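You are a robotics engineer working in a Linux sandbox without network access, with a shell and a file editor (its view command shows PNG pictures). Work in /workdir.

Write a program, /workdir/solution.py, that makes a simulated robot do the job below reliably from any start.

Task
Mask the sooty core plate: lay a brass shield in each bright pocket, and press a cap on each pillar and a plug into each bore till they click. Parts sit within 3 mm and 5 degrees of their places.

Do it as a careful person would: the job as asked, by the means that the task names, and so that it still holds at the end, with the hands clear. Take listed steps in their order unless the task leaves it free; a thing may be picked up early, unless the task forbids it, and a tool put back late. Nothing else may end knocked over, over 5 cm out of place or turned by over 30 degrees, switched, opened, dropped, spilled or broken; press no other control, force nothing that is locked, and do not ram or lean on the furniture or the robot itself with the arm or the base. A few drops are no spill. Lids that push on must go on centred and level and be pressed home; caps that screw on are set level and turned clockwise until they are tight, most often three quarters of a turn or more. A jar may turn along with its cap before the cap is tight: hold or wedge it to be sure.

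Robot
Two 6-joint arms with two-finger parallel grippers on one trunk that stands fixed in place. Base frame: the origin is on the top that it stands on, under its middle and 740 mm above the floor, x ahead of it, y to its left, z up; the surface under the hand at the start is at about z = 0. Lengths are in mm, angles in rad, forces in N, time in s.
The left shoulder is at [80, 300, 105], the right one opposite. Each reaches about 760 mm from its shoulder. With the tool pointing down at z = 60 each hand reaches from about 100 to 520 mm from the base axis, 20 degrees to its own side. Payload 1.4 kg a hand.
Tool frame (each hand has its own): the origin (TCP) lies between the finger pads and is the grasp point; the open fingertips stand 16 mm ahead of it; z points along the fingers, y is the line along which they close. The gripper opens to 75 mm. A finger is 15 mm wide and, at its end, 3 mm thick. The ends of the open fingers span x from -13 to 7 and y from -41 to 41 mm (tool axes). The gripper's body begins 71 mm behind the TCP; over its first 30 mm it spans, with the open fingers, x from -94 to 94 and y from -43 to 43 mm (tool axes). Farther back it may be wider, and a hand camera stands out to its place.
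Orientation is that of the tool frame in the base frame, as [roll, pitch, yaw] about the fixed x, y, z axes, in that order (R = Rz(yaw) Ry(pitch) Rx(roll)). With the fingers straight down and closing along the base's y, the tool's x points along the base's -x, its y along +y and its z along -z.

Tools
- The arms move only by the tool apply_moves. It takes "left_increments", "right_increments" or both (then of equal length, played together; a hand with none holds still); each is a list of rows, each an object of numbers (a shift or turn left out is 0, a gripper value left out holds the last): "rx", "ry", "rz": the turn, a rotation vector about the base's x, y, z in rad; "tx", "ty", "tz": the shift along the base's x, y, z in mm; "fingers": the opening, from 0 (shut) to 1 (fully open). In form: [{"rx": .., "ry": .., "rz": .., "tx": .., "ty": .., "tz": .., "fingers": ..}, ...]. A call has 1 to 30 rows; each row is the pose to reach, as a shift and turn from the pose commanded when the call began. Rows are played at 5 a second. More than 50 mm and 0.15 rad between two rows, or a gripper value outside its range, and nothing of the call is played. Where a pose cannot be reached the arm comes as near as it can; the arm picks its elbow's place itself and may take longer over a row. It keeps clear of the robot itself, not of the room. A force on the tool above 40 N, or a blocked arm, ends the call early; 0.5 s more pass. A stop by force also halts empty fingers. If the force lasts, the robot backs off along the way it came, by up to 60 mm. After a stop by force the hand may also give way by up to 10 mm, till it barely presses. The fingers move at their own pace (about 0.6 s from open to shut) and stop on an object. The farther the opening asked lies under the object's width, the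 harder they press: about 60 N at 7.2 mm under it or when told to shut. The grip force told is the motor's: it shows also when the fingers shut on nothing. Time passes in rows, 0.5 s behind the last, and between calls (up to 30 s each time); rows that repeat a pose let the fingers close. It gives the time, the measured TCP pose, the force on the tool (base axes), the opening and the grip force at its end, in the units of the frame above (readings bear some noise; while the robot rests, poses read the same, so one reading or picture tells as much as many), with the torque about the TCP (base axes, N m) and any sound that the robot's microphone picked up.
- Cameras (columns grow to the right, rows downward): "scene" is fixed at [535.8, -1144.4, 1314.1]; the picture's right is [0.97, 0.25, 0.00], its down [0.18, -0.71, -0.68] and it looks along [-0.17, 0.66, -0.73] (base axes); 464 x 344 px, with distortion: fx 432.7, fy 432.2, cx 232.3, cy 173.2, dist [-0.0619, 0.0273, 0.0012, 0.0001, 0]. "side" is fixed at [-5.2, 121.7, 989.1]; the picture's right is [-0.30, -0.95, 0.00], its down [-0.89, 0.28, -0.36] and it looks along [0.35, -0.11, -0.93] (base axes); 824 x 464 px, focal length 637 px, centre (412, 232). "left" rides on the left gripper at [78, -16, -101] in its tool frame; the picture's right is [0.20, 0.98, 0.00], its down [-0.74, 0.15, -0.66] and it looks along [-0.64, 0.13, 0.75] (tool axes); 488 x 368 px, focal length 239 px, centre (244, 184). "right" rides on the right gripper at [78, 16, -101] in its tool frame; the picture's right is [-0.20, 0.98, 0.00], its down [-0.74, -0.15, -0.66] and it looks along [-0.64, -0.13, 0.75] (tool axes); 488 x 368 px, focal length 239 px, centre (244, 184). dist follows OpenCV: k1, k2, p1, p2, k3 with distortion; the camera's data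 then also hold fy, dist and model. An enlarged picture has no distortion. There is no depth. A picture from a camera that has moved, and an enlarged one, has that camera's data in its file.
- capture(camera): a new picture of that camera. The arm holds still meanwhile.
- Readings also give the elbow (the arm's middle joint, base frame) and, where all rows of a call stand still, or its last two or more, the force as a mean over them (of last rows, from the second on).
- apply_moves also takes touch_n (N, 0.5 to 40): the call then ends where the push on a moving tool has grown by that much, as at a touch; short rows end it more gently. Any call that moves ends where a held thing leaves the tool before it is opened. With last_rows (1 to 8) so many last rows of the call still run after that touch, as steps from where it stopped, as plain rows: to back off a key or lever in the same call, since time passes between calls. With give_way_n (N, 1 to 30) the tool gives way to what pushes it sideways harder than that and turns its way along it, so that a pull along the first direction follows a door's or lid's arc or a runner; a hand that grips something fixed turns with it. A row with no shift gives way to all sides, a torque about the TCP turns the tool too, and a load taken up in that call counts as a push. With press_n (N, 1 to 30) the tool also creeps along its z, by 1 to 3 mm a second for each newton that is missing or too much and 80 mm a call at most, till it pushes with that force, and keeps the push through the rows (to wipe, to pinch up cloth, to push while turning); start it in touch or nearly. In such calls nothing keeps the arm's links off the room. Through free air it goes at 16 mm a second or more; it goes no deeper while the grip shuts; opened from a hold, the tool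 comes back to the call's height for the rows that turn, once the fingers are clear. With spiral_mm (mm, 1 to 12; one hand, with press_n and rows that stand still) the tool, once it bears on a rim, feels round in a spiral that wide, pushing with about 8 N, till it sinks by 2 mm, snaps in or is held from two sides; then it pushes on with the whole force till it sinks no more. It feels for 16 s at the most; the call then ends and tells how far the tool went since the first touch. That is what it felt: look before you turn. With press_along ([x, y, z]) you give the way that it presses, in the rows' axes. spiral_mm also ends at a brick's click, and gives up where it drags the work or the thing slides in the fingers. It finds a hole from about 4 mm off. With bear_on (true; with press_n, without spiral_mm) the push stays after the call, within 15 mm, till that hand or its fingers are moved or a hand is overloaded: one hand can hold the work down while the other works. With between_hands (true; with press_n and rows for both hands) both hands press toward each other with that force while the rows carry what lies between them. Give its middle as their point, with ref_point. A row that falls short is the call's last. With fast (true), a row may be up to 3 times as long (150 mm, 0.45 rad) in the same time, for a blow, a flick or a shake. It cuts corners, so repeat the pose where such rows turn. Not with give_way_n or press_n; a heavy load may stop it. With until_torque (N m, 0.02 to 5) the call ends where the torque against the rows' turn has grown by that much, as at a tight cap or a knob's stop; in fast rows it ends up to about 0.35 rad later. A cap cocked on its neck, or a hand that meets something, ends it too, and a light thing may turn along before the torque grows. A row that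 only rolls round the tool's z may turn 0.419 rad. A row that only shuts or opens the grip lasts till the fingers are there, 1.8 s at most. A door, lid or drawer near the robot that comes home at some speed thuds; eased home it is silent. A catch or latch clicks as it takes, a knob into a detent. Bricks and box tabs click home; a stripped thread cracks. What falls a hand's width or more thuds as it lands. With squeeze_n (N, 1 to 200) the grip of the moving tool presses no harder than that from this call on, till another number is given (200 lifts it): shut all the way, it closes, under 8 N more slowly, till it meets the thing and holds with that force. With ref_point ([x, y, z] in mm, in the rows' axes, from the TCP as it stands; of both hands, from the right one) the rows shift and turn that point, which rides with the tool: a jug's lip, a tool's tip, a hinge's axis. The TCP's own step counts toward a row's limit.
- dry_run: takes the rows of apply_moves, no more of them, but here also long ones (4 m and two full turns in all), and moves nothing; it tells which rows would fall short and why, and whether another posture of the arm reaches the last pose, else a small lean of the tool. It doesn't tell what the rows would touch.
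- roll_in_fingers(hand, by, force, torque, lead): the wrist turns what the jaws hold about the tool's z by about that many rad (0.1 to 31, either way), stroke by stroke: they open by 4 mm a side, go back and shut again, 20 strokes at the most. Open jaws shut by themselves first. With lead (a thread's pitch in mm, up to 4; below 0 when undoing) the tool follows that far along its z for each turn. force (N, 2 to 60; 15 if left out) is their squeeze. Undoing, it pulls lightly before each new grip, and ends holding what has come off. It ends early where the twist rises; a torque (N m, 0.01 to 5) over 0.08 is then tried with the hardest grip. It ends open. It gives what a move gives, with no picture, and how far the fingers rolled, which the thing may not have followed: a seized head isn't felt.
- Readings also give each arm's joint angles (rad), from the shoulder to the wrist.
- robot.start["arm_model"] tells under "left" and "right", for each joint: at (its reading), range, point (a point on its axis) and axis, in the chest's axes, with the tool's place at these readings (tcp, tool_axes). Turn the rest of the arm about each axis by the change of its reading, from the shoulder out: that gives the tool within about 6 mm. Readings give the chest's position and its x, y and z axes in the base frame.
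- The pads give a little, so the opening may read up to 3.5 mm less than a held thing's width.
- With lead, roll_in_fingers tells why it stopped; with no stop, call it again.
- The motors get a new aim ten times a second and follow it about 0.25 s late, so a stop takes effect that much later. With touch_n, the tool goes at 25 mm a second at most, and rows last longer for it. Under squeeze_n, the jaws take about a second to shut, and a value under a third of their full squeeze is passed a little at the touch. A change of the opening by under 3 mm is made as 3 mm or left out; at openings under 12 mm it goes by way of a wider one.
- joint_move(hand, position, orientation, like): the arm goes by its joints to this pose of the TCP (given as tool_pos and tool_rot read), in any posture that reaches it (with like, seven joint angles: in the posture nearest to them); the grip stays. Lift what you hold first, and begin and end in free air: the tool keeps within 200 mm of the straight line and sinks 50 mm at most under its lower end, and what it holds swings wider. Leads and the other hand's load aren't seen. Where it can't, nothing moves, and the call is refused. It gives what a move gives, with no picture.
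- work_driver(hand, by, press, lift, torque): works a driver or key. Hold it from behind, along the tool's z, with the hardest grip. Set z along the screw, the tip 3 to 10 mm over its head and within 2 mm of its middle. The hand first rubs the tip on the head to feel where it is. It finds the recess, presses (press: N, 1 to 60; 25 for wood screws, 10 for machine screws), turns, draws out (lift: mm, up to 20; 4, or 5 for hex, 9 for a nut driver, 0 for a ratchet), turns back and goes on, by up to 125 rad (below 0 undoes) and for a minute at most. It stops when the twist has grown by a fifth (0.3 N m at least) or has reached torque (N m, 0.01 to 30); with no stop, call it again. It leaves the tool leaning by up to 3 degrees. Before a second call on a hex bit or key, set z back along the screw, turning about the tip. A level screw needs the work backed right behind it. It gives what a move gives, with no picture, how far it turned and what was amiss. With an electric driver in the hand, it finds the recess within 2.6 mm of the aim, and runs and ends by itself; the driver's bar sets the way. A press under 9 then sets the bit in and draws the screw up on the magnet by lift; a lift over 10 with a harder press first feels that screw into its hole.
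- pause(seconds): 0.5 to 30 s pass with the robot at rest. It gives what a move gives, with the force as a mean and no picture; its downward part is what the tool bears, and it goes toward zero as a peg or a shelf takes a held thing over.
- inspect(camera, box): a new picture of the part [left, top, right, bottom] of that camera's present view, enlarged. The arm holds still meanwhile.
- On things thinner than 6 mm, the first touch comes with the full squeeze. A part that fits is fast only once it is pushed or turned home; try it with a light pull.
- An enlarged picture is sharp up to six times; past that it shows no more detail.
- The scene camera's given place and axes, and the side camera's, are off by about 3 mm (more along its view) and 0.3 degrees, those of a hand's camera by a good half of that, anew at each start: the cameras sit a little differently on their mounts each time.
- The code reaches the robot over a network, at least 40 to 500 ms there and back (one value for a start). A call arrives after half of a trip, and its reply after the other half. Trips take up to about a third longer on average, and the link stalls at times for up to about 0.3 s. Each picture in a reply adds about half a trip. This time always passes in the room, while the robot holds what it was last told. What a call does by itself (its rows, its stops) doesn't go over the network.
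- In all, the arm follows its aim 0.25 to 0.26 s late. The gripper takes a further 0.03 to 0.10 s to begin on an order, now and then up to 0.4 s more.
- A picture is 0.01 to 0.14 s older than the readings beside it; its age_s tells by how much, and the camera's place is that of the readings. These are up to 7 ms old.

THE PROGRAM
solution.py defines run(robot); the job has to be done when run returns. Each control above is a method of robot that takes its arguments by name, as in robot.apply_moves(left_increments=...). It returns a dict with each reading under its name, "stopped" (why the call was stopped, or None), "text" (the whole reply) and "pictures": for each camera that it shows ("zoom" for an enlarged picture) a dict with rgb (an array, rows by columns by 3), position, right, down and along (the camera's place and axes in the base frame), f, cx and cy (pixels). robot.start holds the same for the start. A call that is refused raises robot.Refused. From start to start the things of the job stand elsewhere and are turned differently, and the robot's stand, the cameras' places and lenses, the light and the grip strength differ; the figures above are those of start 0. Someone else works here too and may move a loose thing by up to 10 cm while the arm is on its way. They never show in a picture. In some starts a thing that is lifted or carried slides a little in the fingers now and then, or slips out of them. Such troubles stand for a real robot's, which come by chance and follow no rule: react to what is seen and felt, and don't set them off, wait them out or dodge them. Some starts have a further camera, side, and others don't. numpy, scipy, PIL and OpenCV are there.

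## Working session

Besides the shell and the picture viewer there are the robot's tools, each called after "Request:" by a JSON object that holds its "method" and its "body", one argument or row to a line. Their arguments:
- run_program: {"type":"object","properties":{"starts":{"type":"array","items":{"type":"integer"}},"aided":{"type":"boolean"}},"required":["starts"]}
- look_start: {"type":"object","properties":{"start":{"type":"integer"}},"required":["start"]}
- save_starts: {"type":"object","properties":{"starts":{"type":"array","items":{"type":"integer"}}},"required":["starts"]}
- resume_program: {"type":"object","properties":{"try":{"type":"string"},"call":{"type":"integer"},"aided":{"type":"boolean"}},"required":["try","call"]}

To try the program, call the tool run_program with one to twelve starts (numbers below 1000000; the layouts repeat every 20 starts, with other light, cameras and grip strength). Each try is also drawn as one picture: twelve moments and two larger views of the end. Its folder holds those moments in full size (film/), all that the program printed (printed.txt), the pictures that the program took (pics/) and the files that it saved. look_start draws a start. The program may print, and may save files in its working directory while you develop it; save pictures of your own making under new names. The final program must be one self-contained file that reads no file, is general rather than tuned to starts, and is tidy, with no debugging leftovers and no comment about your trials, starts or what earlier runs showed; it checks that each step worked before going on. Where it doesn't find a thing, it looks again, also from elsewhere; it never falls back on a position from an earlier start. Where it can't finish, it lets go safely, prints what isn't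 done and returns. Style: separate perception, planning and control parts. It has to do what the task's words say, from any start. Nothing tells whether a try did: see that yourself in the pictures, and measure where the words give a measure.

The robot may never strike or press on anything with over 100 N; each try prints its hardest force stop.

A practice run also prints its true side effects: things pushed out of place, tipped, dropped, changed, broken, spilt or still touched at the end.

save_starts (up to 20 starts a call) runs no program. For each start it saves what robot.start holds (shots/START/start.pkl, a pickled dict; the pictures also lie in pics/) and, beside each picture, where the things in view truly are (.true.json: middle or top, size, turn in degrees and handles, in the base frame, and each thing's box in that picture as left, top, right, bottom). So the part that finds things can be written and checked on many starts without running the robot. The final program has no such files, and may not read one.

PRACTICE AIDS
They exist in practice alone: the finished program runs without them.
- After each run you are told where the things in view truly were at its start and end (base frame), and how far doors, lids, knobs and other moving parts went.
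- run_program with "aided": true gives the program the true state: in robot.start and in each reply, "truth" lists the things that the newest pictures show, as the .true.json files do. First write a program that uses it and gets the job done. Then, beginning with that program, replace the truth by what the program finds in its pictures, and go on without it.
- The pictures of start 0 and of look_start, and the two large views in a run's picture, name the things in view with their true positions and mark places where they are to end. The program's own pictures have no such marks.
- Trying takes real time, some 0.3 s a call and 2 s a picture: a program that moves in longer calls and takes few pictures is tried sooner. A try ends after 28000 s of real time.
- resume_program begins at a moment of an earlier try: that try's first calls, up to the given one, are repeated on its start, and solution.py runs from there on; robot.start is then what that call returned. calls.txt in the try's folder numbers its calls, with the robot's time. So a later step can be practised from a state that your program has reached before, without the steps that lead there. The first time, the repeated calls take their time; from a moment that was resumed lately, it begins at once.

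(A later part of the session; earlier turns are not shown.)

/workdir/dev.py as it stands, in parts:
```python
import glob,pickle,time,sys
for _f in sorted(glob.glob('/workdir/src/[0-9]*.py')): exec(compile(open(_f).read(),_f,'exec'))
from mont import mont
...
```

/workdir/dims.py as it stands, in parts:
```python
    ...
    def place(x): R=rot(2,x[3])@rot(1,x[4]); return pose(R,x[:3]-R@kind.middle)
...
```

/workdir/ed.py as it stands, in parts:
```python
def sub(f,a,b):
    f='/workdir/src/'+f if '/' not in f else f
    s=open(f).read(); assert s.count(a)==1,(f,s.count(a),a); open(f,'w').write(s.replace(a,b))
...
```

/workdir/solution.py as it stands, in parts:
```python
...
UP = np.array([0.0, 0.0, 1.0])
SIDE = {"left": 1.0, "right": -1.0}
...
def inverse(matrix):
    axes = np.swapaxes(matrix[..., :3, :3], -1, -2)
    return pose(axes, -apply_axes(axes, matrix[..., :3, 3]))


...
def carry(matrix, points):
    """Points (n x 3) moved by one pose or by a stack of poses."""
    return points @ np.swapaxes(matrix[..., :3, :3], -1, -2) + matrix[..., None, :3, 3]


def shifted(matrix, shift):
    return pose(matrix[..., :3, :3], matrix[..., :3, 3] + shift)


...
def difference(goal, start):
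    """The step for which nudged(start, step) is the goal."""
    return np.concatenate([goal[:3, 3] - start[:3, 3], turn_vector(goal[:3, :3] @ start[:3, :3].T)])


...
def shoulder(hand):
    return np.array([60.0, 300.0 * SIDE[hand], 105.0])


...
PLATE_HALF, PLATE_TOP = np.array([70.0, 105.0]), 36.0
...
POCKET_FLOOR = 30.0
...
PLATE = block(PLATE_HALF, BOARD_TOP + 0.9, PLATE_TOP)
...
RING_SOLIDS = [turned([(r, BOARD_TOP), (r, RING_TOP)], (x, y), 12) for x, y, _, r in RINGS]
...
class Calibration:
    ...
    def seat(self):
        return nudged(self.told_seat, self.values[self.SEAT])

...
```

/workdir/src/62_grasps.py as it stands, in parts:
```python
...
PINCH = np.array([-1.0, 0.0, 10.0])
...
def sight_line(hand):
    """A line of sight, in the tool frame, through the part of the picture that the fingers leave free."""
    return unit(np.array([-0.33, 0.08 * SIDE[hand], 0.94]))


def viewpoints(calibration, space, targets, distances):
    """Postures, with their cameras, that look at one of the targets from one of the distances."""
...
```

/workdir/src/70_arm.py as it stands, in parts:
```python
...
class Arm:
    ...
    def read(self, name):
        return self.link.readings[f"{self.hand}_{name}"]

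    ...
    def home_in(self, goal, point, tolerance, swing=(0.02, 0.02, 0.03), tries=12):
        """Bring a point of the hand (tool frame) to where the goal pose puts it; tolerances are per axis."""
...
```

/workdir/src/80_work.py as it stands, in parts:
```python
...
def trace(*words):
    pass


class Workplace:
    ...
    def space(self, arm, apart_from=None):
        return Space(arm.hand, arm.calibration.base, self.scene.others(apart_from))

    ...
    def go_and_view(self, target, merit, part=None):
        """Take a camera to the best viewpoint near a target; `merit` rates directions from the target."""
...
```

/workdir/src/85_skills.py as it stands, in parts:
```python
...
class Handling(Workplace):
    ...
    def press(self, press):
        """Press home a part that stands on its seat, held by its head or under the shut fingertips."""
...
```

```bash
cd /workdir && cat src/70_arm.py src/80_work.py
```

```text
# ----------------------------------------------------------------------------
# Control: one arm with its gripper and its camera
# ----------------------------------------------------------------------------

FULL_GAP = 75.0


class Trouble(Exception):
    """A step did not work; the job takes a new look and goes on."""


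class Link:
    """The robot's controls, with the newest readings and the joints' aims, as far as these are known."""

    def __init__(self, robot):
        self.robot, self.readings, self.clicks = robot, robot.start, 0
        self.aims = {}

    def call(self, control, **arguments):
        try:
            reply = getattr(self.robot, control)(**arguments)
        except self.robot.Refused as refusal:
            raise Trouble(f"{control} was refused: {refusal}") from refusal
        if "left_tool_pos" in reply:
            self.readings = reply
        self.clicks += "snap" in str(reply.get("heard"))
        if reply.get("stopped"):
            self.aims.clear()
            raise Trouble(f"{control} {reply['stopped']}")
        return reply


class Arm:
    """Moves an arm joint by joint.  Each joint is a spring toward its aim, with friction and play."""

    STIFFNESS = np.array([80.0, 80.0, 80.0, 10.0, 10.0, 10.0]) * 1e3
    # How far an aim has to lead (rad) before its joint moves: without load, and for each N m.
    FRICTION = np.array([4.0, 3.0, 7.0, 8.5, 8.5, 6.5]) * 1e-3
    FRICTION_BY_LOAD = np.array([0.0, 1.3, 0.0, 0.0, 0.0, 0.0]) * 1e-3
    BACKLASH = 4.6e-3

    def __init__(self, link, hand):
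        self.link, self.hand = link, hand
        self.play, self.leads = np.zeros(6), np.ones((2, 6))
        camera = Picture(link.readings["pictures"][hand]).told_pose
        self.calibration = Calibration(hand, inverse(self.read_pose) @ camera, np.eye(4))
        self.correction = np.eye(4)
        self.load, self.cast = None, np.zeros(2)

    def read(self, name):
        return self.link.readings[f"{self.hand}_{name}"]

    @property
    def read_pose(self):
        return pose(Rotation.from_euler("xyz", self.read("tool_rot")).as_matrix(), self.read("tool_pos"))

    @property
    def q(self):
        q = joints_for(self.hand, self.read_pose)
        return np.delete(self.read("joint angles"), 2) if np.isnan(q).any() else q

    @property
    def gap(self):
        return self.read("finger_gap")

    @property
    def tool(self):
        """Where the tool truly is, in the work frame."""
        return self.correction @ self.calibration.tool(self.q, self.play)

    @property
    def held(self):
        """The load, placed in the work frame."""
        return replace(self.load, place=self.tool @ self.load.place)

    def readings_for(self, tool):
        goal = inverse(self.correction) @ tool
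        ahead = self.calibration.readings_for(goal, self.play) - self.q
        return self.calibration.readings_for(goal, np.clip(self.play + 2 * ahead / self.BACKLASH, -1.0, 1.0))

    def friction(self, q):
        return self.FRICTION + self.FRICTION_BY_LOAD * abs(gravity_torques(self.hand, q))

    def rates(self, point):
        """How a point of the hand (tool frame) shifts and turns in the work frame with each joint."""
        tool, points, axes = chain(self.hand, self.q)
        rates = np.concatenate([np.cross(axes, carry(tool, point[None]) - points), axes], 1).T
        return np.kron(np.eye(2), self.calibration.base[:3, :3]) @ rates

    def anchor(self):
        """Command the present pose outright, so that the aim from which rows count is known."""
        aim = self.q
        tool = forward(self.hand, aim)
        self.link.call("joint_move", hand=self.hand, position=tool[:3, 3].tolist(),
                       orientation=Rotation.from_matrix(tool[:3, :3]).as_euler("xyz").tolist(),
                       like=list(self.read("joint angles")))
        self.link.aims[self.hand] = aim

    def spaced(self, start, end, pace):
        """Joint angles from start (left out) to end, close enough together for rows."""
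        count = 1
        while True:
            steps = np.linspace(start, end, count + 1)
            poses = forward(self.hand, steps)
            sizes = np.array([difference(b, a) for a, b in zip(poses, poses[1:])]).reshape(-1, 2, 3)
            excess = (np.linalg.norm(sizes, axis=2) / (45.0 * pace, 0.13 * pace)).max()
            if not excess > 1.0:
                return steps[1:]
            count = int(np.ceil(count * excess))

    def send(self, corners, gap=None, pace=1.0, hold=0, **options):
        """Lead the joints' aims through these corners."""
        known = self.link.aims
        if self.hand not in known:
            self.anchor()
        corners = [known[self.hand], *np.clip(corners, JOINT_LOW + 0.005, JOINT_HIGH - 0.005)]
        aims = np.vstack([self.spaced(a, b, pace) for a, b in zip(corners, corners[1:])] + corners[-1:] * hold)
        fingers = {} if gap is None else {"fingers": float(np.clip(gap / FULL_GAP, 0.0, 1.0))}
        for first in range(0, len(aims), 30):
            start, batch = forward(self.hand, known[self.hand]), aims[first:first + 30]
            rows = [dict(zip(("tx", "ty", "tz", "rx", "ry", "rz"), difference(aim, start).tolist()), **fingers)
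                    for aim in forward(self.hand, batch)]
            self.link.call("apply_moves", **{f"{self.hand}_increments": rows}, **options)
            known[self.hand] = batch[-1]

    def follow(self, corners, gap=None, pace=1.0, hold=0, lead=1.0):
        """Move through these joint readings, each aim leading by so many times its joint's friction."""
        before = last = self.q
        aims, sense = [], None
        for corner in corners:
            if np.isnan(corner).any():
                raise Trouble(f"the {self.hand} arm cannot reach there")
            if abs(corner - last).max() < 1e-5:
                continue
            new = np.clip((corner - last) / 7e-4, -1.0, 1.0)
            if abs(corner - last).max() > 0.02 and (sense is None or abs(new - sense).max() > 0.5):
                aims.append(last + lead * new * self.friction(last))
            aims.append(corner + lead * new * self.friction(corner))
            self.play = np.clip(self.play + 2 * (last - before) / self.BACKLASH, -1.0, 1.0)
            before, last, sense = last, corner, new
        self.send(aims or [last], gap, pace, hold)
        self.play = np.clip(self.play + 2 * (self.q - before) / self.BACKLASH, -1.0, 1.0)

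    def glide(self, goal, gap=None, pace=0.25):
        """Move the tool along a straight line."""
        start = self.tool
        step = difference(goal, start)
        count = int(np.linalg.norm(step[:3]) / (40.0 * pace) + np.linalg.norm(step[3:]) / 0.1) + 1
        corners = np.array([self.readings_for(nudged(start, step * (i + 1) / count)) for i in range(count)])
        corners = np.clip(corners[~np.isnan(corners).any(1)], JOINT_LOW + 0.02, JOINT_HIGH - 0.02)
        self.follow(corners, gap, max(pace, 0.5), hold=1)

    def home_in(self, goal, point, tolerance, swing=(0.02, 0.02, 0.03), tries=12):
        """Bring a point of the hand (tool frame) to where the goal pose puts it; tolerances are per axis."""
        at = pose(np.eye(3), point)
        tolerance = np.concatenate([np.broadcast_to(tolerance, 3), swing])
        for _ in range(tries):
            miss = difference(goal @ at, self.tool @ at) / tolerance
            if max(np.linalg.norm(miss[:2]), *abs(miss[2:])) < 1.0:
                return True
            before, step = self.q, self.small_step(self.rates(point) / tolerance[:, None], miss)
            ways = (step > 0).astype(int), np.arange(6)
            self.follow([before + step], lead=0.9 * self.leads[ways])
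            short = np.sign(step) * (before + step - self.q) / self.friction(before)
            self.leads[ways] = np.clip(self.leads[ways] + 0.5 * short, 0.6, 1.7)
        return False

    @staticmethod
    def small_step(rates, miss):
        """Joint changes that mend a small miss.  Every joint that moves adds scatter, so few are used."""
        best = (np.inf, None)
        for used in list(np.ndindex(*6 * [2]))[1:]:
            chosen = rates * used
            step = np.linalg.solve(chosen.T @ chosen + np.eye(6) / 0.04**2, chosen.T @ miss)
            cost = np.sum((miss - rates @ step) ** 2) + np.sum((chosen * 1e-3) ** 2) + np.sum((step / 0.04) ** 2)
            if cost < best[0]:
                best = (cost, step)
        return best[1]

    def push(self, point, force):
        """Exert a force (N, work frame) at a point of the hand (tool frame) until the next move."""
        q, rates = self.q, self.rates(point)
        motion = np.linalg.lstsq(rates, np.concatenate([unit(force), np.zeros(3)]), rcond=None)[0]
        lead = rates[:3].T @ force / self.STIFFNESS + np.tanh(motion / 1e-3) * self.friction(q)
        self.send([q + lead], pace=0.15, hold=2)

    def relax(self):
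        """Take all push off the joints."""
        self.send([self.q], pace=0.4, hold=1)

    def set_fingers(self, gap, **options):
        self.send([self.q], gap, hold=1, **options)

    def capture(self):
        return Picture(self.link.call("capture", camera=self.hand)["pictures"][self.hand], self.cast)

    def enlarge(self, wide, pixel, half):
        """An enlarged picture round a pixel; `half` is half its height in the wide picture's pixels."""
        half = np.clip(half, wide.size[1] / 12, wide.size[1] / 2.2) * wide.size / wide.size[1]
        middle = np.clip(pixel + 0.5, half, wide.size - half)
        box = [float(value) for value in (*(middle - half), *(middle + half))]
        return Picture(self.link.call("inspect", camera=self.hand, box=box)["pictures"]["zoom"], self.cast)
# ----------------------------------------------------------------------------
# Control: moving about and looking
# ----------------------------------------------------------------------------


def trace(*words):
    pass


class Workplace:
    """Both arms with what they know of the board."""

    def __init__(self, robot):
        self.link = Link(robot)
        self.arms = [Arm(self.link, hand) for hand in SIDE]
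        self.scene, self.coverage = Scene(), Coverage()
        self.working, self.last_views = None, {}
        self.chance = np.random.default_rng(0)

    def space(self, arm, apart_from=None):
        return Space(arm.hand, arm.calibration.base, self.scene.others(apart_from))

    def travel(self, arm, q, gap=None):
        """Take an arm to a posture, with the other one out of its way."""
        if np.isnan(q).any():
            raise Trouble(f"the {arm.hand} arm cannot reach there")
        if self.working not in (None, arm):
            self.rest(self.working)
        self.working, arm.correction, arm.leads = arm, np.eye(4), np.ones((2, 6))
        spheres = hand_spheres(arm.hand, max(arm.gap, gap or 0.0), arm.load)
        path = plan_path(arm.calibration, self.space(arm), spheres, arm.q, q)
        arm.follow(path, gap, 0.9 if arm.load is None else 0.6, hold=1)
        trace("travel", arm.hand, 1e3 * (arm.q - q))

    def rest(self, arm):
        self.travel(arm, RESTING_JOINTS)
        self.working = None

    def in_hand(self, arm, camera):
        """The solids that ride with a hand whose camera is there."""
        tool = camera @ inverse(arm.calibration.seat)
        held = [] if arm.load is None else replace(arm.load, place=tool @ arm.load.place).solids
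        return hand_solids(tool, arm.gap), held

    def look(self, arm, focus=None, size=120.0):
        """Take a picture and place its camera by the fixture, with an enlargement round the focus."""
        calibration, q = arm.calibration, arm.q
        guess, doubt = calibration.expected_camera(q, arm.play)
        pictures = [arm.capture()]
        if focus is not None:
            half = size * pictures[0].f / np.linalg.norm(focus - guess[:3, 3])
            pictures.append(arm.enlarge(pictures[0], pictures[0].project(guess, focus), half))
        parts = self.scene.solids()
        for reach in (30,) if len(calibration.sightings) < 3 else (6, 16):
            fit = fit_camera(pictures, guess, 4 * doubt, lambda camera: sum(self.in_hand(arm, camera), parts),
                             self.scene.filled(), reach=reach)
            if fit.share > 0.55 and fit.matched > 50:
                calibration.learn(q, arm.play, fit)
                guess = fit.camera
                break
        trace("look", arm.hand, fit.share, fit.matched, difference(fit.camera @ inverse(calibration.seat), calibration.tool(q, arm.play))[:3])
        arm.correction = guess @ inverse(calibration.tool(q, arm.play) @ calibration.seat)
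        return View(pictures[0], guess, sum(self.in_hand(arm, guess), []))

    def close_up(self, arm, view, point, radius, screens):
        half = (radius + 8.0) * view.scale_at(point)
        return View(arm.enlarge(view.picture, view.project(point), half), view.camera, screens)

    def observe(self, arm, view):
        """Bring the scene up to date with a view."""
        scene = self.scene
        scene.drop_vanished(view)
        self.coverage.note(view)
        self.last_views[arm] = view
        for colour in dict.fromkeys(kind.colour for kind in KINDS):
            for pixel in colour_patches(view, colour, scene.solids() + self.in_hand(arm, view.camera)[1])[:4]:
                kinds = [kind for kind in scene.missing() if kind.colour == colour]
                if kinds and view.in_the_open(pixel):
                    part = self.identify(arm, view, kinds, view.point_at(pixel, BOARD_TOP + 13.0))
                    if part is not None:
                        scene.note(part)

    def identify(self, arm, view, kinds, spot):
        """The part of one of these kinds that an enlargement shows at a spot, or None."""
        guess = Part(kinds[0], resting(kinds[0], np.eye(3), spot))
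        screens = view.screens + self.scene.screens_before(guess, view.eye)
        near = self.close_up(arm, view, spot, 1.4 * max(kind.radius for kind in kinds), screens)
        mask = self.scene.mask_for(guess, near)
        part = recognise(kinds, near, mask, near.project(spot))
        trace("identify", part.kind.name, part.middle, np.degrees(part.tilt), part.end_known)
        return settled(part, near, mask) if convincing(part, near, mask) else None

    def find_fixture(self, arm):
        """Look down from well above till the board and the plate are found."""
        side, calibration = SIDE[arm.hand], arm.calibration
        if self.working not in (None, arm):
            self.rest(self.working)
        self.working = arm
        for target, heading, lean in (((320, 60), -0.6, 0.35), ((320, 0), -1.2, 0.35), ((400, 100), -0.2, 0.45),
                                      ((230, 0), -0.9, 0.2), ((350, -80), -0.9, 0.55), ((300, 150), -0.4, 0.25)):
            axes = tool_axes(side * heading, lean)
            origin = np.array([target[0], side * target[1], 0.0]) - axes @ (calibration.seat[:3, 3] + 400.0 * sight_line(arm.hand))
            q = np.clip(joints_for(arm.hand, pose(axes, origin)), JOINT_LOW + 0.05, JOINT_HIGH - 0.05)
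            arm.follow([raised(arm.hand, arm.q, 30.0), q], 0.0, hold=1)
            wide = arm.capture()
            wide.cast = arm.cast = board_hue(wide)
            pictures = [wide, arm.enlarge(wide, wide.size * (0.5, 0.3), wide.size[1] / 3.5)]
            fit, sureness = first_camera_fit(pictures, arm.read_pose, arm.gap)
            trace("fixture", arm.hand, fit.share, fit.matched, sureness)
            if fit.share > 0.6 and sureness > 40:
                offset = fit.camera @ inverse(wide.told_pose)
                axes = rot(2, np.arctan2(offset[1, 0], offset[0, 0]))
                calibration.told_base = pose(axes, (fit.camera[:3, 3] - axes @ wide.told_pose[:3, 3]) * (1.0, 1.0, 0.0))
                calibration.learn(arm.q, arm.play, fit)
                self.observe(arm, View(wide, fit.camera, self.in_hand(arm, fit.camera)[0]))
                return
        raise Trouble(f"the {arm.hand} camera did not find the plate")

    def calibrate(self, arm):
        """Look at the plate from postures as unlike as can be."""
        calibration = arm.calibration
        own_side = np.sign(carry(calibration.base, shoulder(arm.hand)[None])[0, 1])
        for turn_number in range(6):
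            if len(calibration.sightings) >= 4:
                break
            target = np.array([0.0, 60.0 * own_side, PLATE_TOP])
            q, cameras = viewpoints(calibration, self.space(arm), [target], (340.0, 300.0) if turn_number < 2 else (260.0, 300.0))
            tried = np.array([sighting.q for sighting in calibration.sightings] + [arm.q])
            novelty = np.linalg.norm((q[:, None] - tried) * (1.0, 1.0, 1.0, 1.0, 1.5, 0.6), axis=2).min(1)
            steep = unit(cameras[:, :3, 3] - target)[:, 2] > 0.68
            self.travel(arm, q[np.argmax(np.minimum(novelty, 0.8) + steep - 0.1 * abs(q - arm.q).max(1))], 0.0)
            self.observe(arm, self.look(arm, target))

    def look_round(self):
        """Take one look at where missing parts are most likely to be."""
        coverage, choices = self.coverage, []
        for arm in self.arms:
            q, cameras = viewpoints(arm.calibration, self.space(arm), coverage.best_spots(3), (300.0,))
            for posture, camera in list(zip(q, cameras))[::2]:
                worth = coverage.worth[coverage.shown(self.last_views[arm], camera)].sum()
                choices.append((worth / (1.0 + 0.15 * (arm is not self.working) + 0.1 * abs(posture - arm.q).max()), arm, posture))
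        if not choices:
            coverage.worth *= coverage.usual
            return
        _, arm, q = max(choices, key=lambda choice: choice[0])
        self.travel(arm, q, 0.0)
        self.observe(arm, self.look(arm))

    def go_and_view(self, target, merit, part=None):
        """Take a camera to the best viewpoint near a target; `merit` rates directions from the target."""
        choices = []
        for arm in self.arms:
            q, cameras = viewpoints(arm.calibration, self.space(arm), [target], (190.0, 250.0, 320.0))
            if len(q):
                sight = cameras[:, :3, 3] - target
                scores = (merit(unit(sight)) + 2.0 * in_plain_sight(self.space(arm, part), cameras[:, :3, 3], target)
                          - np.linalg.norm(sight, axis=1) / 500.0 - 0.1 * abs(q - arm.q).max(1)
                          - 0.3 * (arm is not self.working) + 0.15 * self.chance.random(len(q)))
                choices.append((scores.max(), arm, q[np.argmax(scores)]))
        if not choices:
            raise Trouble("no camera gets near enough")
        _, arm, q = max(choices, key=lambda choice: choice[0])
        self.travel(arm, q, 0.0)
        return arm, self.look(arm)

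    def find_again(self, arm, view, part):
        """Fit a known part anew.  If it is not there any more, the scene is brought up to date and None given."""
        screens = view.screens + self.scene.screens_before(part, view.eye)
        near = self.close_up(arm, view, part.middle, part.kind.radius + 4.0, screens)
        mask, seat = self.scene.mask_for(part, near), seat_near(part)
        found = fit_part(part, near, doubt_of(4.0, 0.15), 4.0)
        if seat is not None:
            found = max(found, fit_on_seat(part.kind, seat, near, mask),
                        key=lambda fit: fit.share + overlap(fit, near, mask) + 0.08 * (fit is not found))
        trace("again", part.kind.name, found.middle - part.middle, np.degrees(found.tilt))
        self.scene.forget(part)
        if convincing(found, near, mask):
            if not self.scene.is_home(found):
                found = with_ends_checked(found, near, mask)
            found = settled(found, near, mask)
            trace("  settled", found.place[:3, 3], np.degrees(found.tilt), found.share)
            self.scene.note(found)
            return found
        self.coverage.lost_near(part.middle)
        self.observe(arm, view)
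        return None

    def look_closely(self, part):
        """Look at a part from a side chosen by chance."""
        side = unit(np.append(self.chance.normal(size=2), 2.0))
        self.find_again(*self.go_and_view(part.middle, lambda sight: 3.0 * sight @ side, part), part)

    def tell_ends_apart(self, part):
        """Look along a cap to see at which end its mouth is."""
        arm, view = self.go_and_view(part.middle, lambda sight: 3.0 * np.minimum(abs(sight @ part.place[:3, 2]), 0.7), part)
        found = self.find_again(arm, view, part)
        if found is not None and not found.end_known:
            raise Trouble(f"the mouth of the {part.kind.name} does not show")
```

```bash
cd /workdir && cat src/85_skills.py src/90_job.py
```

```text
# ----------------------------------------------------------------------------
# Control: picking, putting and pressing
# ----------------------------------------------------------------------------

SQUEEZE, FIRM_SQUEEZE = 30.0, 55.0
PRESS_FORCES = (9.0, 15.0, 21.0, 26.0, 31.0, 35.0)


def centred_in_fingers(place, kind, grip):
    """A part's place in the tool frame once the closing fingers have squared it up."""
    axis, endwise = place[:3, 2], grip.width == kind.height
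    axes = turned_onto(place[:3, :3], axis * ((0.0, 1.0, 0.0) if endwise else (1.0, 0.0, 1.0)))
    point = kind.middle if endwise else kind.grip
    return pose(axes, carry(place, point[None])[0] * (1.0, 0.0, 1.0) - axes @ point)


class Handling(Workplace):
    """The workplace with the skills that handle parts."""

    def __init__(self, robot):
        super().__init__(robot)
        self.taken_from, self.attempt = None, None

    def arm_of(self, hand):
        return self.arms[list(SIDE).index(hand)]

    def hover(self, arm, tool, height, gap=None):
        arm.correction = np.eye(4)
        self.travel(arm, arm.readings_for(shifted(tool, height * UP)), gap)

    def rise(self, arm, height):
        arm.glide(shifted(arm.tool, height * UP), pace=0.4)

    def see_load(self, arm, view, ground=None):
        """Measure how the load sits in the fingers; give the height of the ground if it still stands there."""
        tool = view.camera @ inverse(arm.calibration.seat)
        guess = replace(arm.load, place=tool @ arm.load.place)
        screens = hand_solids(tool, arm.gap) + self.scene.screens_before(guess, view.eye)
        near = self.close_up(arm, view, guess.middle, guess.kind.radius + 2.0, screens)
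        if len(part_edges(guess, near)) < 30:
            trace("load hidden")
            return
        mask = self.scene.mask_for(guess, near)
        if ground is None:
            found = fit_held(guess, near, mask, tool)
        else:
            found = fit_level(replace(guess, place=pose(squared_axes(guess, 0.2), (*guess.place[:2, 3], ground))), near)
        trace("load", (found.middle - guess.middle) @ tool[:3, :3], np.degrees(turn_vector(found.place[:3, :3] @ guess.place[:3, :3].T)) @ tool[:3, :3], "gap", arm.gap)
        change = difference(found.place, guess.place)
        unmoved = found.share > 0.45 and np.linalg.norm(change[:3]) < 1.5 and np.linalg.norm(change[3:]) < 0.06
        if not (convincing(found, near, mask) or unmoved):
            raise Trouble(f"the {guess.kind.name} does not show in the fingers as it should")
        arm.load = replace(found, place=inverse(tool) @ found.place)

    def pick(self, transfer):
        arm, part, kind = self.arm_of(transfer.hand), transfer.part, transfer.part.kind
        self.attempt = (arm.hand, transfer.pick)
        self.hover(arm, transfer.pick, HOVER, transfer.grip.gap)
        found = self.find_again(arm, self.look(arm), part)
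        if found is None:
            raise Trouble(f"the {kind.name} is not where it was")
        planned = transfer.pick @ inverse(transfer.hold)
        axes = turned_onto(planned[:3, :3], levelled(found)[:3, 2])
        if kind.oblong:
            axes = min(spins_of(kind, levelled(found))[:, :3, :3], key=lambda spun: abs(spun - axes).sum())
        place = pose(axes, found.grip - axes @ kind.grip)
        grasp = clear_of_ground(kind, place) @ transfer.hold
        change = difference(grasp, transfer.pick)
        if np.linalg.norm(change[:3]) > 8.0 or np.linalg.norm(change[3:]) > 0.2:
            raise Trouble(f"the {kind.name} lies otherwise than was thought")
        arm.glide(shifted(grasp, 12.0 * UP))
        arm.home_in(shifted(grasp, 12.0 * UP), PINCH, (2.0, 2.0, 5.0), (0.04, 0.04, 0.04), tries=4)
        arm.glide(shifted(grasp, 1.0 * UP))
        ok = arm.home_in(grasp, PINCH, (1.3, 1.3, 1.3), tries=8)
        trace("at grasp", ok, difference(grasp, arm.tool))
        if np.linalg.norm(difference(grasp, arm.tool)[:3]) > 4.0:
            raise Trouble(f"the fingers did not get down beside the {kind.name}")
        self.scene.forget(found)
        self.coverage.lost_near(found.middle)
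        arm.set_fingers(0.0, squeeze_n=SQUEEZE)
        trace("shut", arm.gap, arm.read("finger_force"))
        if not -4.0 < arm.gap - transfer.grip.width < 2.5:
            arm.set_fingers(transfer.grip.gap)
            raise Trouble(f"the fingers did not get hold of the {kind.name}")
        arm.load = replace(found, place=centred_in_fingers(inverse(arm.tool) @ place, kind, transfer.grip))
        self.taken_from = arm.tool
        if seat_near(found) is not None:
            self.scene.secured.discard(tuple(seat_near(found)))
        if not kind.clicks and on_level_ground(found):
            self.see_load(arm, self.look(arm), found.place[2, 3])
        self.rise(arm, HOVER)
        self.see_load(arm, self.look(arm))

    def pose_to_put(self, arm, transfer, position):
        """The tool pose nearest to the planned one that suits the load as it really sits.

        `position` gives the load's place for its axes.
        """
        kind, planned = arm.load.kind, transfer.put @ inverse(transfer.hold)
        choices, space = [], self.space(arm)
        rise = HOVER if transfer.seat is None else kind.entry + SEAT_HOVER - kind.release
        for mending in (1.0, 0.5, 0.0):
            axes = transfer.put[:3, :3] @ arm.load.place[:3, :3]
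            wanted = planned[:3, :3] if kind.oblong else turned_onto(axes, planned[:3, 2])
            wrong = turn_vector(wanted @ axes.T)
            for swing in (0.0,) if kind.oblong else (0.0, 0.13, -0.13, 0.26, -0.26):
                tool = position(rot(2, swing) @ turn(mending * wrong) @ axes) @ inverse(arm.load.place)
                cost = pose_costs(arm.calibration, space, tool[None], transfer.grip.gap, rise)[0]
                left = (1.0 - mending) * np.linalg.norm(wrong)
                choices.append((cost + abs(swing) + (left / 0.05) ** 2 if left < 0.12 else np.inf, tool))
        cost, tool = min(choices, key=lambda choice: choice[0])
        if not np.isfinite(cost):
            raise Trouble(f"the {kind.name} sits too far askew in the fingers")
        return tool

    def let_go(self, arm, gap):
        """Open the fingers, draw back and note where the part has come to rest."""
        arm.relax()
        part, arm.load = arm.held, None
        arm.set_fingers(gap)
        if seat_near(part) is None:
            axes, stands = part.place[:3, :3], part.tilt < 0.7
            axes = turned_onto(axes, UP if stands else unit(axes[:, 2] * (1.0, 1.0, 0.01)))
            part = replace(part, place=resting(part.kind, axes, part.place[:3, 3] if stands else part.middle))
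        self.scene.note(part)
        self.rise(arm, HOVER)
        return self.find_again(arm, self.look(arm), part)

    def put_down(self, arm, transfer):
        kind = arm.load.kind
        spot = carry(transfer.put @ inverse(transfer.hold), kind.middle[None])[0]

        def landing(axes):
            return shifted(resting(kind, axes, spot), transfer.fall * UP)

        def position(axes):
            return clear_of_ground(kind, landing(axes))

        self.hover(arm, self.pose_to_put(arm, transfer, position), HOVER)
        self.see_load(arm, self.look(arm))
        tool = self.pose_to_put(arm, transfer, position)
        tool = landing((tool @ arm.load.place)[:3, :3]) @ inverse(arm.load.place)
        arm.glide(shifted(tool, 3.0 * UP))
        arm.home_in(shifted(tool, 3.0 * UP), PINCH, (4.0, 4.0, 2.0), tries=4)
        arm.glide(shifted(tool, -1.5 * UP), pace=0.1)
        trace("down", difference(tool, arm.tool))
        self.let_go(arm, transfer.grip.gap)

    def put_back(self, arm):
        """Put the load back where it was taken."""
        self.rise(arm, 30.0)
        self.hover(arm, self.taken_from, HOVER)
        arm.glide(self.taken_from)
        self.let_go(arm, arm.gap + 2 * SIDE_ROOM)

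    def put_on_seat(self, arm, transfer):
        """Bring the load over its seat by sight, feel it in and let it go there."""
        kind, seat = arm.load.kind, transfer.seat
        aside = 0.8 if kind.clicks else 0.45
        swing = (0.025, 0.025, 0.008 if kind.oblong else 0.06)

        def over(aim, height):
            tool = self.pose_to_put(arm, transfer, lambda axes: pose(axes, aim + kind.release * UP))
            return shifted(tool, (height - kind.release) * UP)

        def foot():
            return arm.held.place[:3, 3]

        def measure():
            view = self.look(arm, seat + (kind.entry + 10.0) * UP, 70.0)
            self.see_load(arm, view)
            trace("over seat", foot() - seat, np.degrees(arm.held.tilt))
            return view

        def line_up(aim):
            arm.glide(over(aim, kind.entry + 3.0))
            for _ in range(2):
                arm.home_in(over(aim, kind.entry + 3.0), arm.load.place[:3, 3], (aside, aside, 2.0), swing, tries=7)
                measure()
                if np.linalg.norm((foot() - aim)[:2]) < 2.0 * aside:
                    break

        def sinks(aim):
            for _ in range(10):
                arm.home_in(over(aim, kind.entry - 3.5), arm.load.place[:3, 3], (aside, aside, 1.2), swing, tries=1)
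                if foot()[2] < seat[2] + kind.entry - 2.2:
                    trace("entered", foot() - seat, np.degrees(arm.held.tilt), np.array(arm.read("force")))
                    arm.glide(over(aim, kind.release - 2.0))
                    trace("sunk", foot() - seat, np.degrees(arm.held.tilt), np.array(arm.read("force")))
                    if kind.clicks and foot()[2] > seat[2] + kind.release + 2.0:
                        self.push_home(arm, arm.load.place[:3, 3], kind, seat, (7.0,))
                    return foot()[2] < seat[2] + (kind.entry + kind.release) / 2
            trace("blocked", foot() - seat, np.degrees(arm.held.tilt), np.array(arm.read("force")))
            return False

        self.hover(arm, over(seat, kind.entry), SEAT_HOVER)
        along_sight = unit((seat - measure().eye) * (1.0, 1.0, 0.0))
        for bias in (0.0, 2.0, -2.0, 0.0, 4.0, -4.0):
            aim = seat + bias * aside * along_sight
            line_up(aim)
            if sinks(aim):
                if not kind.clicks:
                    self.scene.secured.add(tuple(seat))
                self.let_go(arm, transfer.grip.gap)
                return
            arm.relax()
            arm.leads[:] = 1.0
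            arm.glide(over(aim, kind.entry + 8.0))
        raise Trouble(f"the {kind.name} does not go onto its seat")

    def transfer(self, transfer):
        arm = self.arm_of(transfer.hand)
        self.pick(transfer)
        self.attempt = (arm.hand, transfer.put)
        if transfer.seat is None:
            self.put_down(arm, transfer)
        else:
            self.put_on_seat(arm, transfer)

    def push_home(self, arm, point, kind, seat, forces):
        """Push down, harder and harder, till the part clicks or the hand strays.  True if all forces were tried."""
        clicks, tried = self.link.clicks, 0
        for force in forces:
            try:
                arm.push(point, -force * UP)
            except Trouble:
                break
            tried += 1
            stray = carry(arm.tool, point[None])[0] - seat
            trace("press", force, stray, np.array(arm.read("force")))
            if self.link.clicks > clicks or np.linalg.norm(stray[:2]) > kind.grip_radius - 2.0:
                break
        arm.relax()
        if self.link.clicks > clicks:
            self.scene.secured.add(tuple(seat))
        return tried == len(forces)

    def press(self, press):
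        """Press home a part that stands on its seat, held by its head or under the shut fingertips."""
        arm, kind, axes = self.arm_of(press.hand), press.part.kind, press.tool[:3, :3]
        self.attempt = (arm.hand, press.tool)
        self.hover(arm, pose(axes, press.part.top - axes @ press.point), 28.0 if press.gap else 20.0, press.gap)
        part = self.find_again(arm, self.look(arm, press.part.top, 70.0), press.part)
        if part is None or seat_near(part) is None:
            raise Trouble(f"the {kind.name} is not on its seat")
        seat, tool = seat_near(part), pose(axes, part.top - axes @ press.point)
        above = 12.0 if press.gap else 4.0
        arm.glide(shifted(tool, (above + 1.0) * UP))
        arm.home_in(shifted(tool, above * UP), press.point, (1.0, 1.0, 2.0), tries=8)
        if press.gap:
            arm.glide(shifted(tool, 0.5 * UP))
            arm.home_in(tool, press.point, (1.0, 1.0, 1.0), tries=8)
            arm.set_fingers(0.0, squeeze_n=FIRM_SQUEEZE)
            trace("held", carry(arm.tool, press.point[None])[0] - part.top, arm.gap, arm.read("finger_force"))
        else:
            arm.glide(shifted(tool, -2.0 * UP))
        hardest = self.push_home(arm, press.point, kind, seat, PRESS_FORCES)
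        if press.gap:
            arm.set_fingers(press.gap)
        self.rise(arm, 30.0)
        found = self.find_again(arm, self.look(arm, part.top, 70.0), part)
        trace("pressed", None if found is None else found.place[:3, 3] - seat)
        if found is not None and hardest and found.share > 0.6 and is_down(found, 0.7 if kind.mouth else 1.5):
            self.scene.secured.add(tuple(seat))
        if found is None or not self.scene.is_home(found):
            raise Trouble(f"the {kind.name} has not gone home")
# ----------------------------------------------------------------------------
# The job
# ----------------------------------------------------------------------------

STAGES = (KINDS[:2], KINDS[2:4], KINDS[4:])
MOST_SETBACKS = 10
MOST_MOVES = 4
MOST_STEPS = 160
# A picture or pose that the sums cannot cope with sets the job back like any step that fails.
SETBACKS = (Trouble, ArithmeticError, LookupError, ValueError, cv2.error)


class Job(Handling):
    """Works through the shields, the caps and the plugs, one checked step at a time."""

    def __init__(self, robot):
        super().__init__(robot)
        self.failures = Failures()
        self.setbacks, self.moves, self.presses = Counter(), Counter(), Counter()
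        self.kind, self.checked = None, False

    @property
    def calibrations(self):
        return [arm.calibration for arm in self.arms]

    def left_to_do(self, kind):
        return len(kind.seats) - sum(part.home for part in self.scene.of_kind(kind))

    def search(self, kinds):
        for _ in range(10):
            if not any(kind in kinds for kind in self.scene.missing()):
                return
            trace("search")
            self.look_round()

    def advance(self, kind):
        """Take one step with a part of this kind."""
        self.search([kind])
        parts = [part for part in self.scene.of_kind(kind) if not part.home]
        if not parts:
            self.coverage = Coverage()
            raise Trouble(f"a {kind.name} is nowhere to be seen")
        for part in parts:
            if self.scene.is_home(part):
                part.home = True
                return
            if not part.end_known:
                self.tell_ends_apart(part)
                return
            if kind.clicks and seat_near(part) is not None:
                # What has not slid down its seat cants under fingertips, so it is held; some tries go the other way.
                self.presses[tuple(seat_near(part))] += 1
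                gripped = is_down(part, 4.0) == (self.presses[tuple(seat_near(part))] % 3 == 0)
                press = plan_press(self.calibrations, self.scene, part, self.failures, gripped)
                press = press or plan_press(self.calibrations, self.scene, part, self.failures, not gripped)
                if press is not None:
                    trace("PRESS", kind.name, press.hand, press.cost, press.gap, np.degrees(np.arcsin(-press.tool[2, 0])))
                    self.press(press)
                    return
        taken = [seat_near(part) for part in self.scene.of_kind(kind) if part.home]
        seats = [seat for seat in kind.seats if not any(seat is other for other in taken)]
        transfer = plan_transfer(self.calibrations, self.scene, parts, seats, self.failures)
        if transfer is None:
            self.look_closely(parts[self.setbacks[kind] % len(parts)])
            raise Trouble(f"no hand gets at the {kind.name}")
        trace("TRANSFER", kind.name, transfer.hand, transfer.cost, "from", transfer.part.middle, np.degrees(transfer.part.tilt), "lean", np.degrees(np.arcsin(-transfer.pick[2, 0])), np.degrees(np.arcsin(-transfer.put[2, 0])), "to", transfer.seat, transfer.put[:3, 3], "endwise" * bool(transfer.grip.cost))
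        self.transfer(transfer)
        self.moves[kind] += 1
        if self.moves[kind] > MOST_MOVES and transfer.seat is None:
            raise Trouble(f"the {kind.name} comes no nearer to its seat")

    def next_kind(self):
        """The kind to work on: of the earliest stage, and of that the one with the fewest setbacks."""
        for kinds in STAGES:
            kinds = [kind for kind in kinds if self.left_to_do(kind) and self.setbacks[kind] < MOST_SETBACKS]
            if kinds:
                return min(kinds, key=lambda kind: self.setbacks[kind] // 3)
        return None

    def check_all(self):
        """Look over the plate; a part that is gone from its seat is to be done anew."""
        _, view = self.go_and_view(PLATE_TOP * UP, lambda sight: 4.0 * sight[:, 2])
        self.scene.drop_vanished(view)

    def step(self):
        """Take the next step of the job.  False if there is none to take."""
        for arm in self.arms:
            if arm not in self.last_views:
                self.find_fixture(arm)
                self.calibrate(arm)
                if arm is self.arms[-1]:
                    self.search(KINDS)
        self.kind = self.next_kind()
        if self.kind is not None:
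            self.checked, undone = False, self.left_to_do(self.kind)
            self.advance(self.kind)
            if self.left_to_do(self.kind) < undone:
                self.setbacks[self.kind] = self.moves[self.kind] = 0
        elif self.checked:
            return False
        else:
            self.checked = True
            self.check_all()
        return True

    def recover(self):
        """After a step that failed: empty the hand, get clear and look again."""
        arm = self.working
        if arm not in self.last_views:
            return
        arm.relax()
        if arm.load is not None and arm.gap < arm.load.kind.grip_radius:
            self.coverage.lost_near(arm.held.middle)
            arm.load = None
        if arm.load is not None:
            self.put_back(arm)
        else:
            if arm.gap > 5.0 and arm.read("finger_force") > 5.0:
                arm.set_fingers(arm.gap + 2 * SIDE_ROOM)
            self.rise(arm, 30.0)
        self.observe(arm, self.look(arm))

    def withdraw(self):
        """Leave the hand that worked last empty and clear of the board."""
        for _ in range(3):
            try:
                if self.working in self.last_views:
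                    if self.working.load is not None:
                        self.recover()
                    self.rest(self.working)
                return
            except SETBACKS as trouble:
                trace("TROUBLE", trouble if isinstance(trouble, Trouble) else traceback.format_exc())

    def do(self):
        in_a_row = 0
        for _ in range(MOST_STEPS):
            self.attempt = None
            try:
                if in_a_row:
                    self.recover()
                if not self.step():
                    break
                in_a_row = 0
            except SETBACKS as trouble:
                trace("TROUBLE", trouble if isinstance(trouble, Trouble) else traceback.format_exc())
                in_a_row += 1
                if self.attempt is not None:
                    self.failures.note(*self.attempt)
                if self.kind is not None:
                    self.setbacks[self.kind] += 1
                if in_a_row > (3 if self.kind is None else 3 * MOST_SETBACKS):
                    break
        self.withdraw()


def run(robot):
    job = Job(robot)
    job.do()
    undone = [f"{job.left_to_do(kind)} x {kind.name}" for kind in KINDS if job.left_to_do(kind)]
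    print("Not done: " + ", ".join(undone) if undone else "All ten parts are seated.")
```

```bash
cd /workdir && cp -r src src_v3 && awk 'length > 120 && $0 !~ /trace\(/ {print FILENAME": "FNR": "length": "$0}' src/*.py; cat ed.py ok.py
```

```text
src/25_kinds.py: 44: 127:                 entry=PLATE_TOP - POCKET_FLOOR, release=0.0, leeway=0.0, oblong=oblong, face=outline(size - 0.2 * oblong, 5.7))
src/45_parts.py: 202: 122:     """Whether the top of a cap or of a plug's head faces the camera, and the pixels of spots (x, y) on the end that does.
src/45_parts.py: 250: 122:     return np.clip(np.log(np.ptp(np.percentile(pattern, (8, 92))) / 0.22) / 0.6, -1.0, 1.0) * (-1.0 if top_shows else 1.0)
src/47_scene.py: 154: 122:             fixed += [PLATE] + [ring for ring in RING_SOLIDS if np.linalg.norm(ring.corners.mean(0) - part.middle) < 50.0]
src/62_grasps.py: 79: 127:         reach = np.linalg.norm((carry(inverse(calibration.base), tools[:, :3, 3]) - shoulder(calibration.hand))[:, :2], axis=1)
src/62_grasps.py: 82: 121:         eyes, pinches = carry(shifted(tools, 0.4 * rise * UP), np.array([calibration.seat[:3, 3], PINCH])).swapaxes(0, 1)
src/65_routes.py: 33: 121:     """A push on a seated part.  `point` is where its top lies in the tool frame; with no `gap` the fingers stay shut."""
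src/65_routes.py: 103: 121:         return {hand: np.minimum.reduce([(stations.give[hand] + rest[:, None, None]).min(0) for stations, rest in ahead])
src/80_work.py: 102: 131:             origin = np.array([target[0], side * target[1], 0.0]) - axes @ (calibration.seat[:3, 3] + 400.0 * sight_line(arm.hand))
src/80_work.py: 127: 130:             q, cameras = viewpoints(calibration, self.space(arm), [target], (340.0, 300.0) if turn_number < 2 else (260.0, 300.0))
src/80_work.py: 141: 131:                 choices.append((worth / (1.0 + 0.15 * (arm is not self.working) + 0.1 * abs(posture - arm.q).max()), arm, posture))
src/80_work.py: 195: 124:         arm, view = self.go_and_view(part.middle, lambda sight: 3.0 * np.minimum(abs(sight @ part.place[:3, 2]), 0.7), part)
def sub(f,a,b):
    f='/workdir/src/'+f if '/' not in f else f
    s=open(f).read(); assert s.count(a)==1,(f,s.count(a),a); open(f,'w').write(s.replace(a,b))
def between(f,a,b,new):
    f='/workdir/src/'+f
    s=open(f).read(); i=s.index(a); j=s.index(b,i) if b else len(s); open(f,'w').write(s[:i]+new+s[j:])
"""Per try: clicks heard, troubles, and the last true state seen (aided runs)."""
import sys,glob,pickle,re
for run in sorted(glob.glob(f'runs/{sys.argv[1]}*')):
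    T=open(run+'/trace.txt').read()
    print(run[5:],'snaps',T.count('heard: snap'),'transfers',T.count('TRANSFER'),'presses',T.count('PRESS'),'blocked',T.count('blocked'),'searches',T.count('search'),'nograsp',T.count('at grasp False'),'hidden',T.count('load hidden'))
    for l in T.split('\n'):
        if 'TROUBLE' in l or 'Error' in l: print('    ',re.sub(r' +',' ',l.replace('TROUBLE ',''))[:110])
```

```bash
cd /workdir && cat > /tmp/e.py <<'EOF'
from ed import *
sub('25_kinds.py','''                entry=PLATE_TOP - POCKET_FLOOR, release=0.0, leeway=0.0, oblong=oblong, face=outline(size - 0.2 * oblong, 5.7))''',
'''                entry=PLATE_TOP - POCKET_FLOOR, release=0.0, leeway=0.0,
                oblong=oblong, face=outline(size - 0.2 * oblong, 5.7))''')
sub('45_parts.py','''    """Whether the top of a cap or of a plug's head faces the camera, and the pixels of spots (x, y) on the end that does.

    Spots that do not show well are not numbers.''','''    """Whether the top of a cap or of a plug's head faces the camera, and the pixels of spots (x, y) on the near end.

    Spots that do not show well are not numbers.''')
sub('45_parts.py','''    return np.clip(np.log(np.ptp(np.percentile(pattern, (8, 92))) / 0.22) / 0.6, -1.0, 1.0) * (-1.0 if top_shows else 1.0)''',
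'''    patterned = np.clip(np.log(np.ptp(np.percentile(pattern, (8, 92))) / 0.22) / 0.6, -1.0, 1.0)
    return -patterned if top_shows else patterned''')
sub('47_scene.py','''            fixed += [PLATE] + [ring for ring in RING_SOLIDS if np.linalg.norm(ring.corners.mean(0) - part.middle) < 50.0]''',
'''            rings = [ring for ring in RING_SOLIDS if np.linalg.norm(ring.corners.mean(0) - part.middle) < 50.0]
            fixed += [PLATE] + rings''')
sub('62_grasps.py','''        reach = np.linalg.norm((carry(inverse(calibration.base), tools[:, :3, 3]) - shoulder(calibration.hand))[:, :2], axis=1)
''','''        arms = carry(inverse(calibration.base), tools[:, :3, 3]) - shoulder(calibration.hand)
        reach = np.linalg.norm(arms[:, :2], axis=1)
''')
sub('62_grasps.py','''        eyes, pinches = carry(shifted(tools, 0.4 * rise * UP), np.array([calibration.seat[:3, 3], PINCH])).swapaxes(0, 1)
''','''        halfway = shifted(tools, 0.4 * rise * UP)
        eyes, pinches = carry(halfway, np.array([calibration.seat[:3, 3], PINCH])).swapaxes(0, 1)
''')
sub('65_routes.py','''    """A push on a seated part.  `point` is where its top lies in the tool frame; with no `gap` the fingers stay shut."""''',
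'''    """A push on a seated part.  `point` is its top's place in the tool frame; with no `gap` the fingers stay shut."""''')
sub('65_routes.py','''        return {hand: np.minimum.reduce([(stations.give[hand] + rest[:, None, None]).min(0) for stations, rest in ahead])
                for hand in SIDE}''','''        return {hand: np.minimum.reduce([(stations.give[hand] + rest[:, None, None]).min(0)
                                         for stations, rest in ahead]) for hand in SIDE}''')
sub('80_work.py','''            origin = np.array([target[0], side * target[1], 0.0]) - axes @ (calibration.seat[:3, 3] + 400.0 * sight_line(arm.hand))
''','''            ahead = calibration.seat[:3, 3] + 400.0 * sight_line(arm.hand)
            origin = np.array([target[0], side * target[1], 0.0]) - axes @ ahead
''')
sub('80_work.py','''            q, cameras = viewpoints(calibration, self.space(arm), [target], (340.0, 300.0) if turn_number < 2 else (260.0, 300.0))
''','''            distances = (340.0, 300.0) if turn_number < 2 else (260.0, 300.0)
            q, cameras = viewpoints(calibration, self.space(arm), [target], distances)
''')
sub('80_work.py','''                choices.append((worth / (1.0 + 0.15 * (arm is not self.working) + 0.1 * abs(posture - arm.q).max()), arm, posture))
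''','''                effort = 1.0 + 0.15 * (arm is not self.working) + 0.1 * abs(posture - arm.q).max()
                choices.append((worth / effort, arm, posture))
''')
sub('80_work.py','''        arm, view = self.go_and_view(part.middle, lambda sight: 3.0 * np.minimum(abs(sight @ part.place[:3, 2]), 0.7), part)
''','''        axis = part.place[:3, 2]
        arm, view = self.go_and_view(part.middle, lambda sight: 3.0 * np.minimum(abs(sight @ axis), 0.7), part)
''')
sub('85_skills.py','''        ok = arm.home_in(grasp, PINCH, (1.3, 1.3, 1.3), tries=8)
        trace("at grasp", ok, difference(grasp, arm.tool))''','''        arm.home_in(grasp, PINCH, 1.3, tries=8)
        trace("at grasp", difference(grasp, arm.tool))''')
sub('85_skills.py','arm.home_in(tool, press.point, (1.0, 1.0, 1.0), tries=8)','arm.home_in(tool, press.point, 1.0, tries=8)')
s=open('src/90_job.py').read()
s=s.replace('''                trace("TROUBLE", trouble if isinstance(trouble, Trouble) else traceback.format_exc())
''','''                print(f"Setback: {trouble}")
                trace("TROUBLE", trouble if isinstance(trouble, Trouble) else traceback.format_exc())
''')
open('src/90_job.py','w').write(s)
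sub('70_arm.py','''        """Bring a point of the hand (tool frame) to where the goal pose puts it; tolerances are per axis."""''','''        """Bring a point of the hand (tool frame) near to where the goal pose puts it; tolerances are per axis."""''')
sub('70_arm.py','''< 1.0:
                return True
            before, step''','''< 1.0:
                return
            before, step''')
sub('70_arm.py','''0.6, 1.7)
        return False
''','''0.6, 1.7)
''')
EOF
PYTHONPATH=. python /tmp/e.py && grep -n "home_in" src/*.py
cat > final.py <<'EOF'
"""Build the final solution.py: the sources without their trace lines."""
import glob, re, ast, builtins
parts = [open(f).read().strip('\n') for f in sorted(glob.glob('/workdir/src/[0-9]*.py'))]
s = '\n\n\n'.join(parts) + '\n'
s = s.replace('def trace(*words):\n    pass\n\n\n', '')
s = '\n'.join(l for l in s.split('\n') if not re.match(r'\s*trace\(', l))
assert 'trace' not in s
tree = ast.parse(s)
open('/workdir/solution.py', 'w').write(s)
print(len(s.split('\n')), 'lines; longest', max(map(len, s.split('\n'))))
loads = {n.id for n in ast.walk(tree) if isinstance(n, ast.Name) and isinstance(n.ctx, ast.Load)}
attrs = {n.attr for n in ast.walk(tree) if isinstance(n, ast.Attribute) and isinstance(n.ctx, ast.Load)}
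for n in ast.walk(tree):
    if isinstance(n, (ast.FunctionDef, ast.ClassDef)) and n.name not in loads | attrs and not n.name.startswith('__') and n.name != 'run':
        print('unused def', n.name)
    if isinstance(n, ast.alias) and (n.asname or n.name) not in loads: print('unused import', n.name)
    if isinstance(n, ast.Attribute) and isinstance(n.ctx, ast.Store) and n.attr not in attrs: print('unused attr', n.attr, n.lineno)
    if isinstance(n, ast.FunctionDef):
        l = {m.id for m in ast.walk(n) if isinstance(m, ast.Name) and isinstance(m.ctx, ast.Load)}
        for m in ast.walk(n):
            if isinstance(m, ast.Name) and isinstance(m.ctx, ast.Store) and m.id not in l and m.id != '_': print('unused local', n.name, m.id)
            if isinstance(m, ast.arg) and m.arg not in l and m.arg != 'self': print('unused arg', n.name, m.arg)
stores = {n.id for n in ast.walk(tree) if isinstance(n, ast.Name) and isinstance(n.ctx, ast.Store)}
defs = {n.name for n in ast.walk(tree) if isinstance(n, (ast.FunctionDef, ast.ClassDef, ast.ExceptHandler))} | {n.arg for n in ast.walk(tree) if isinstance(n, ast.arg)} | {n.asname or n.name for n in ast.walk(tree) if isinstance(n, ast.alias)}
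print('undefined', loads - stores - defs - set(dir(builtins)))
print('unused globals', stores - loads - attrs - {'_'})
EOF
python final.py
```

```text
src/70_arm.py:153:    def home_in(self, goal, point, tolerance, swing=(0.02, 0.02, 0.03), tries=12):
src/85_skills.py:72:        arm.home_in(shifted(grasp, 12.0 * UP), PINCH, (2.0, 2.0, 5.0), (0.04, 0.04, 0.04), tries=4)
src/85_skills.py:74:        arm.home_in(grasp, PINCH, 1.3, tries=8)
src/85_skills.py:144:        arm.home_in(shifted(tool, 3.0 * UP), PINCH, (4.0, 4.0, 2.0), tries=4)
src/85_skills.py:178:                arm.home_in(over(aim, kind.entry + 3.0), arm.load.place[:3, 3], (aside, aside, 2.0), swing, tries=7)
src/85_skills.py:185:                arm.home_in(over(aim, kind.entry - 3.5), arm.load.place[:3, 3], (aside, aside, 1.2), swing, tries=1)
src/85_skills.py:249:        arm.home_in(shifted(tool, above * UP), press.point, (1.0, 1.0, 2.0), tries=8)
src/85_skills.py:252:            arm.home_in(tool, press.point, 1.0, tries=8)
2535 lines; longest 120
unused def jacobian
undefined set()
unused globals {'PLAY', 'DROP'}
```

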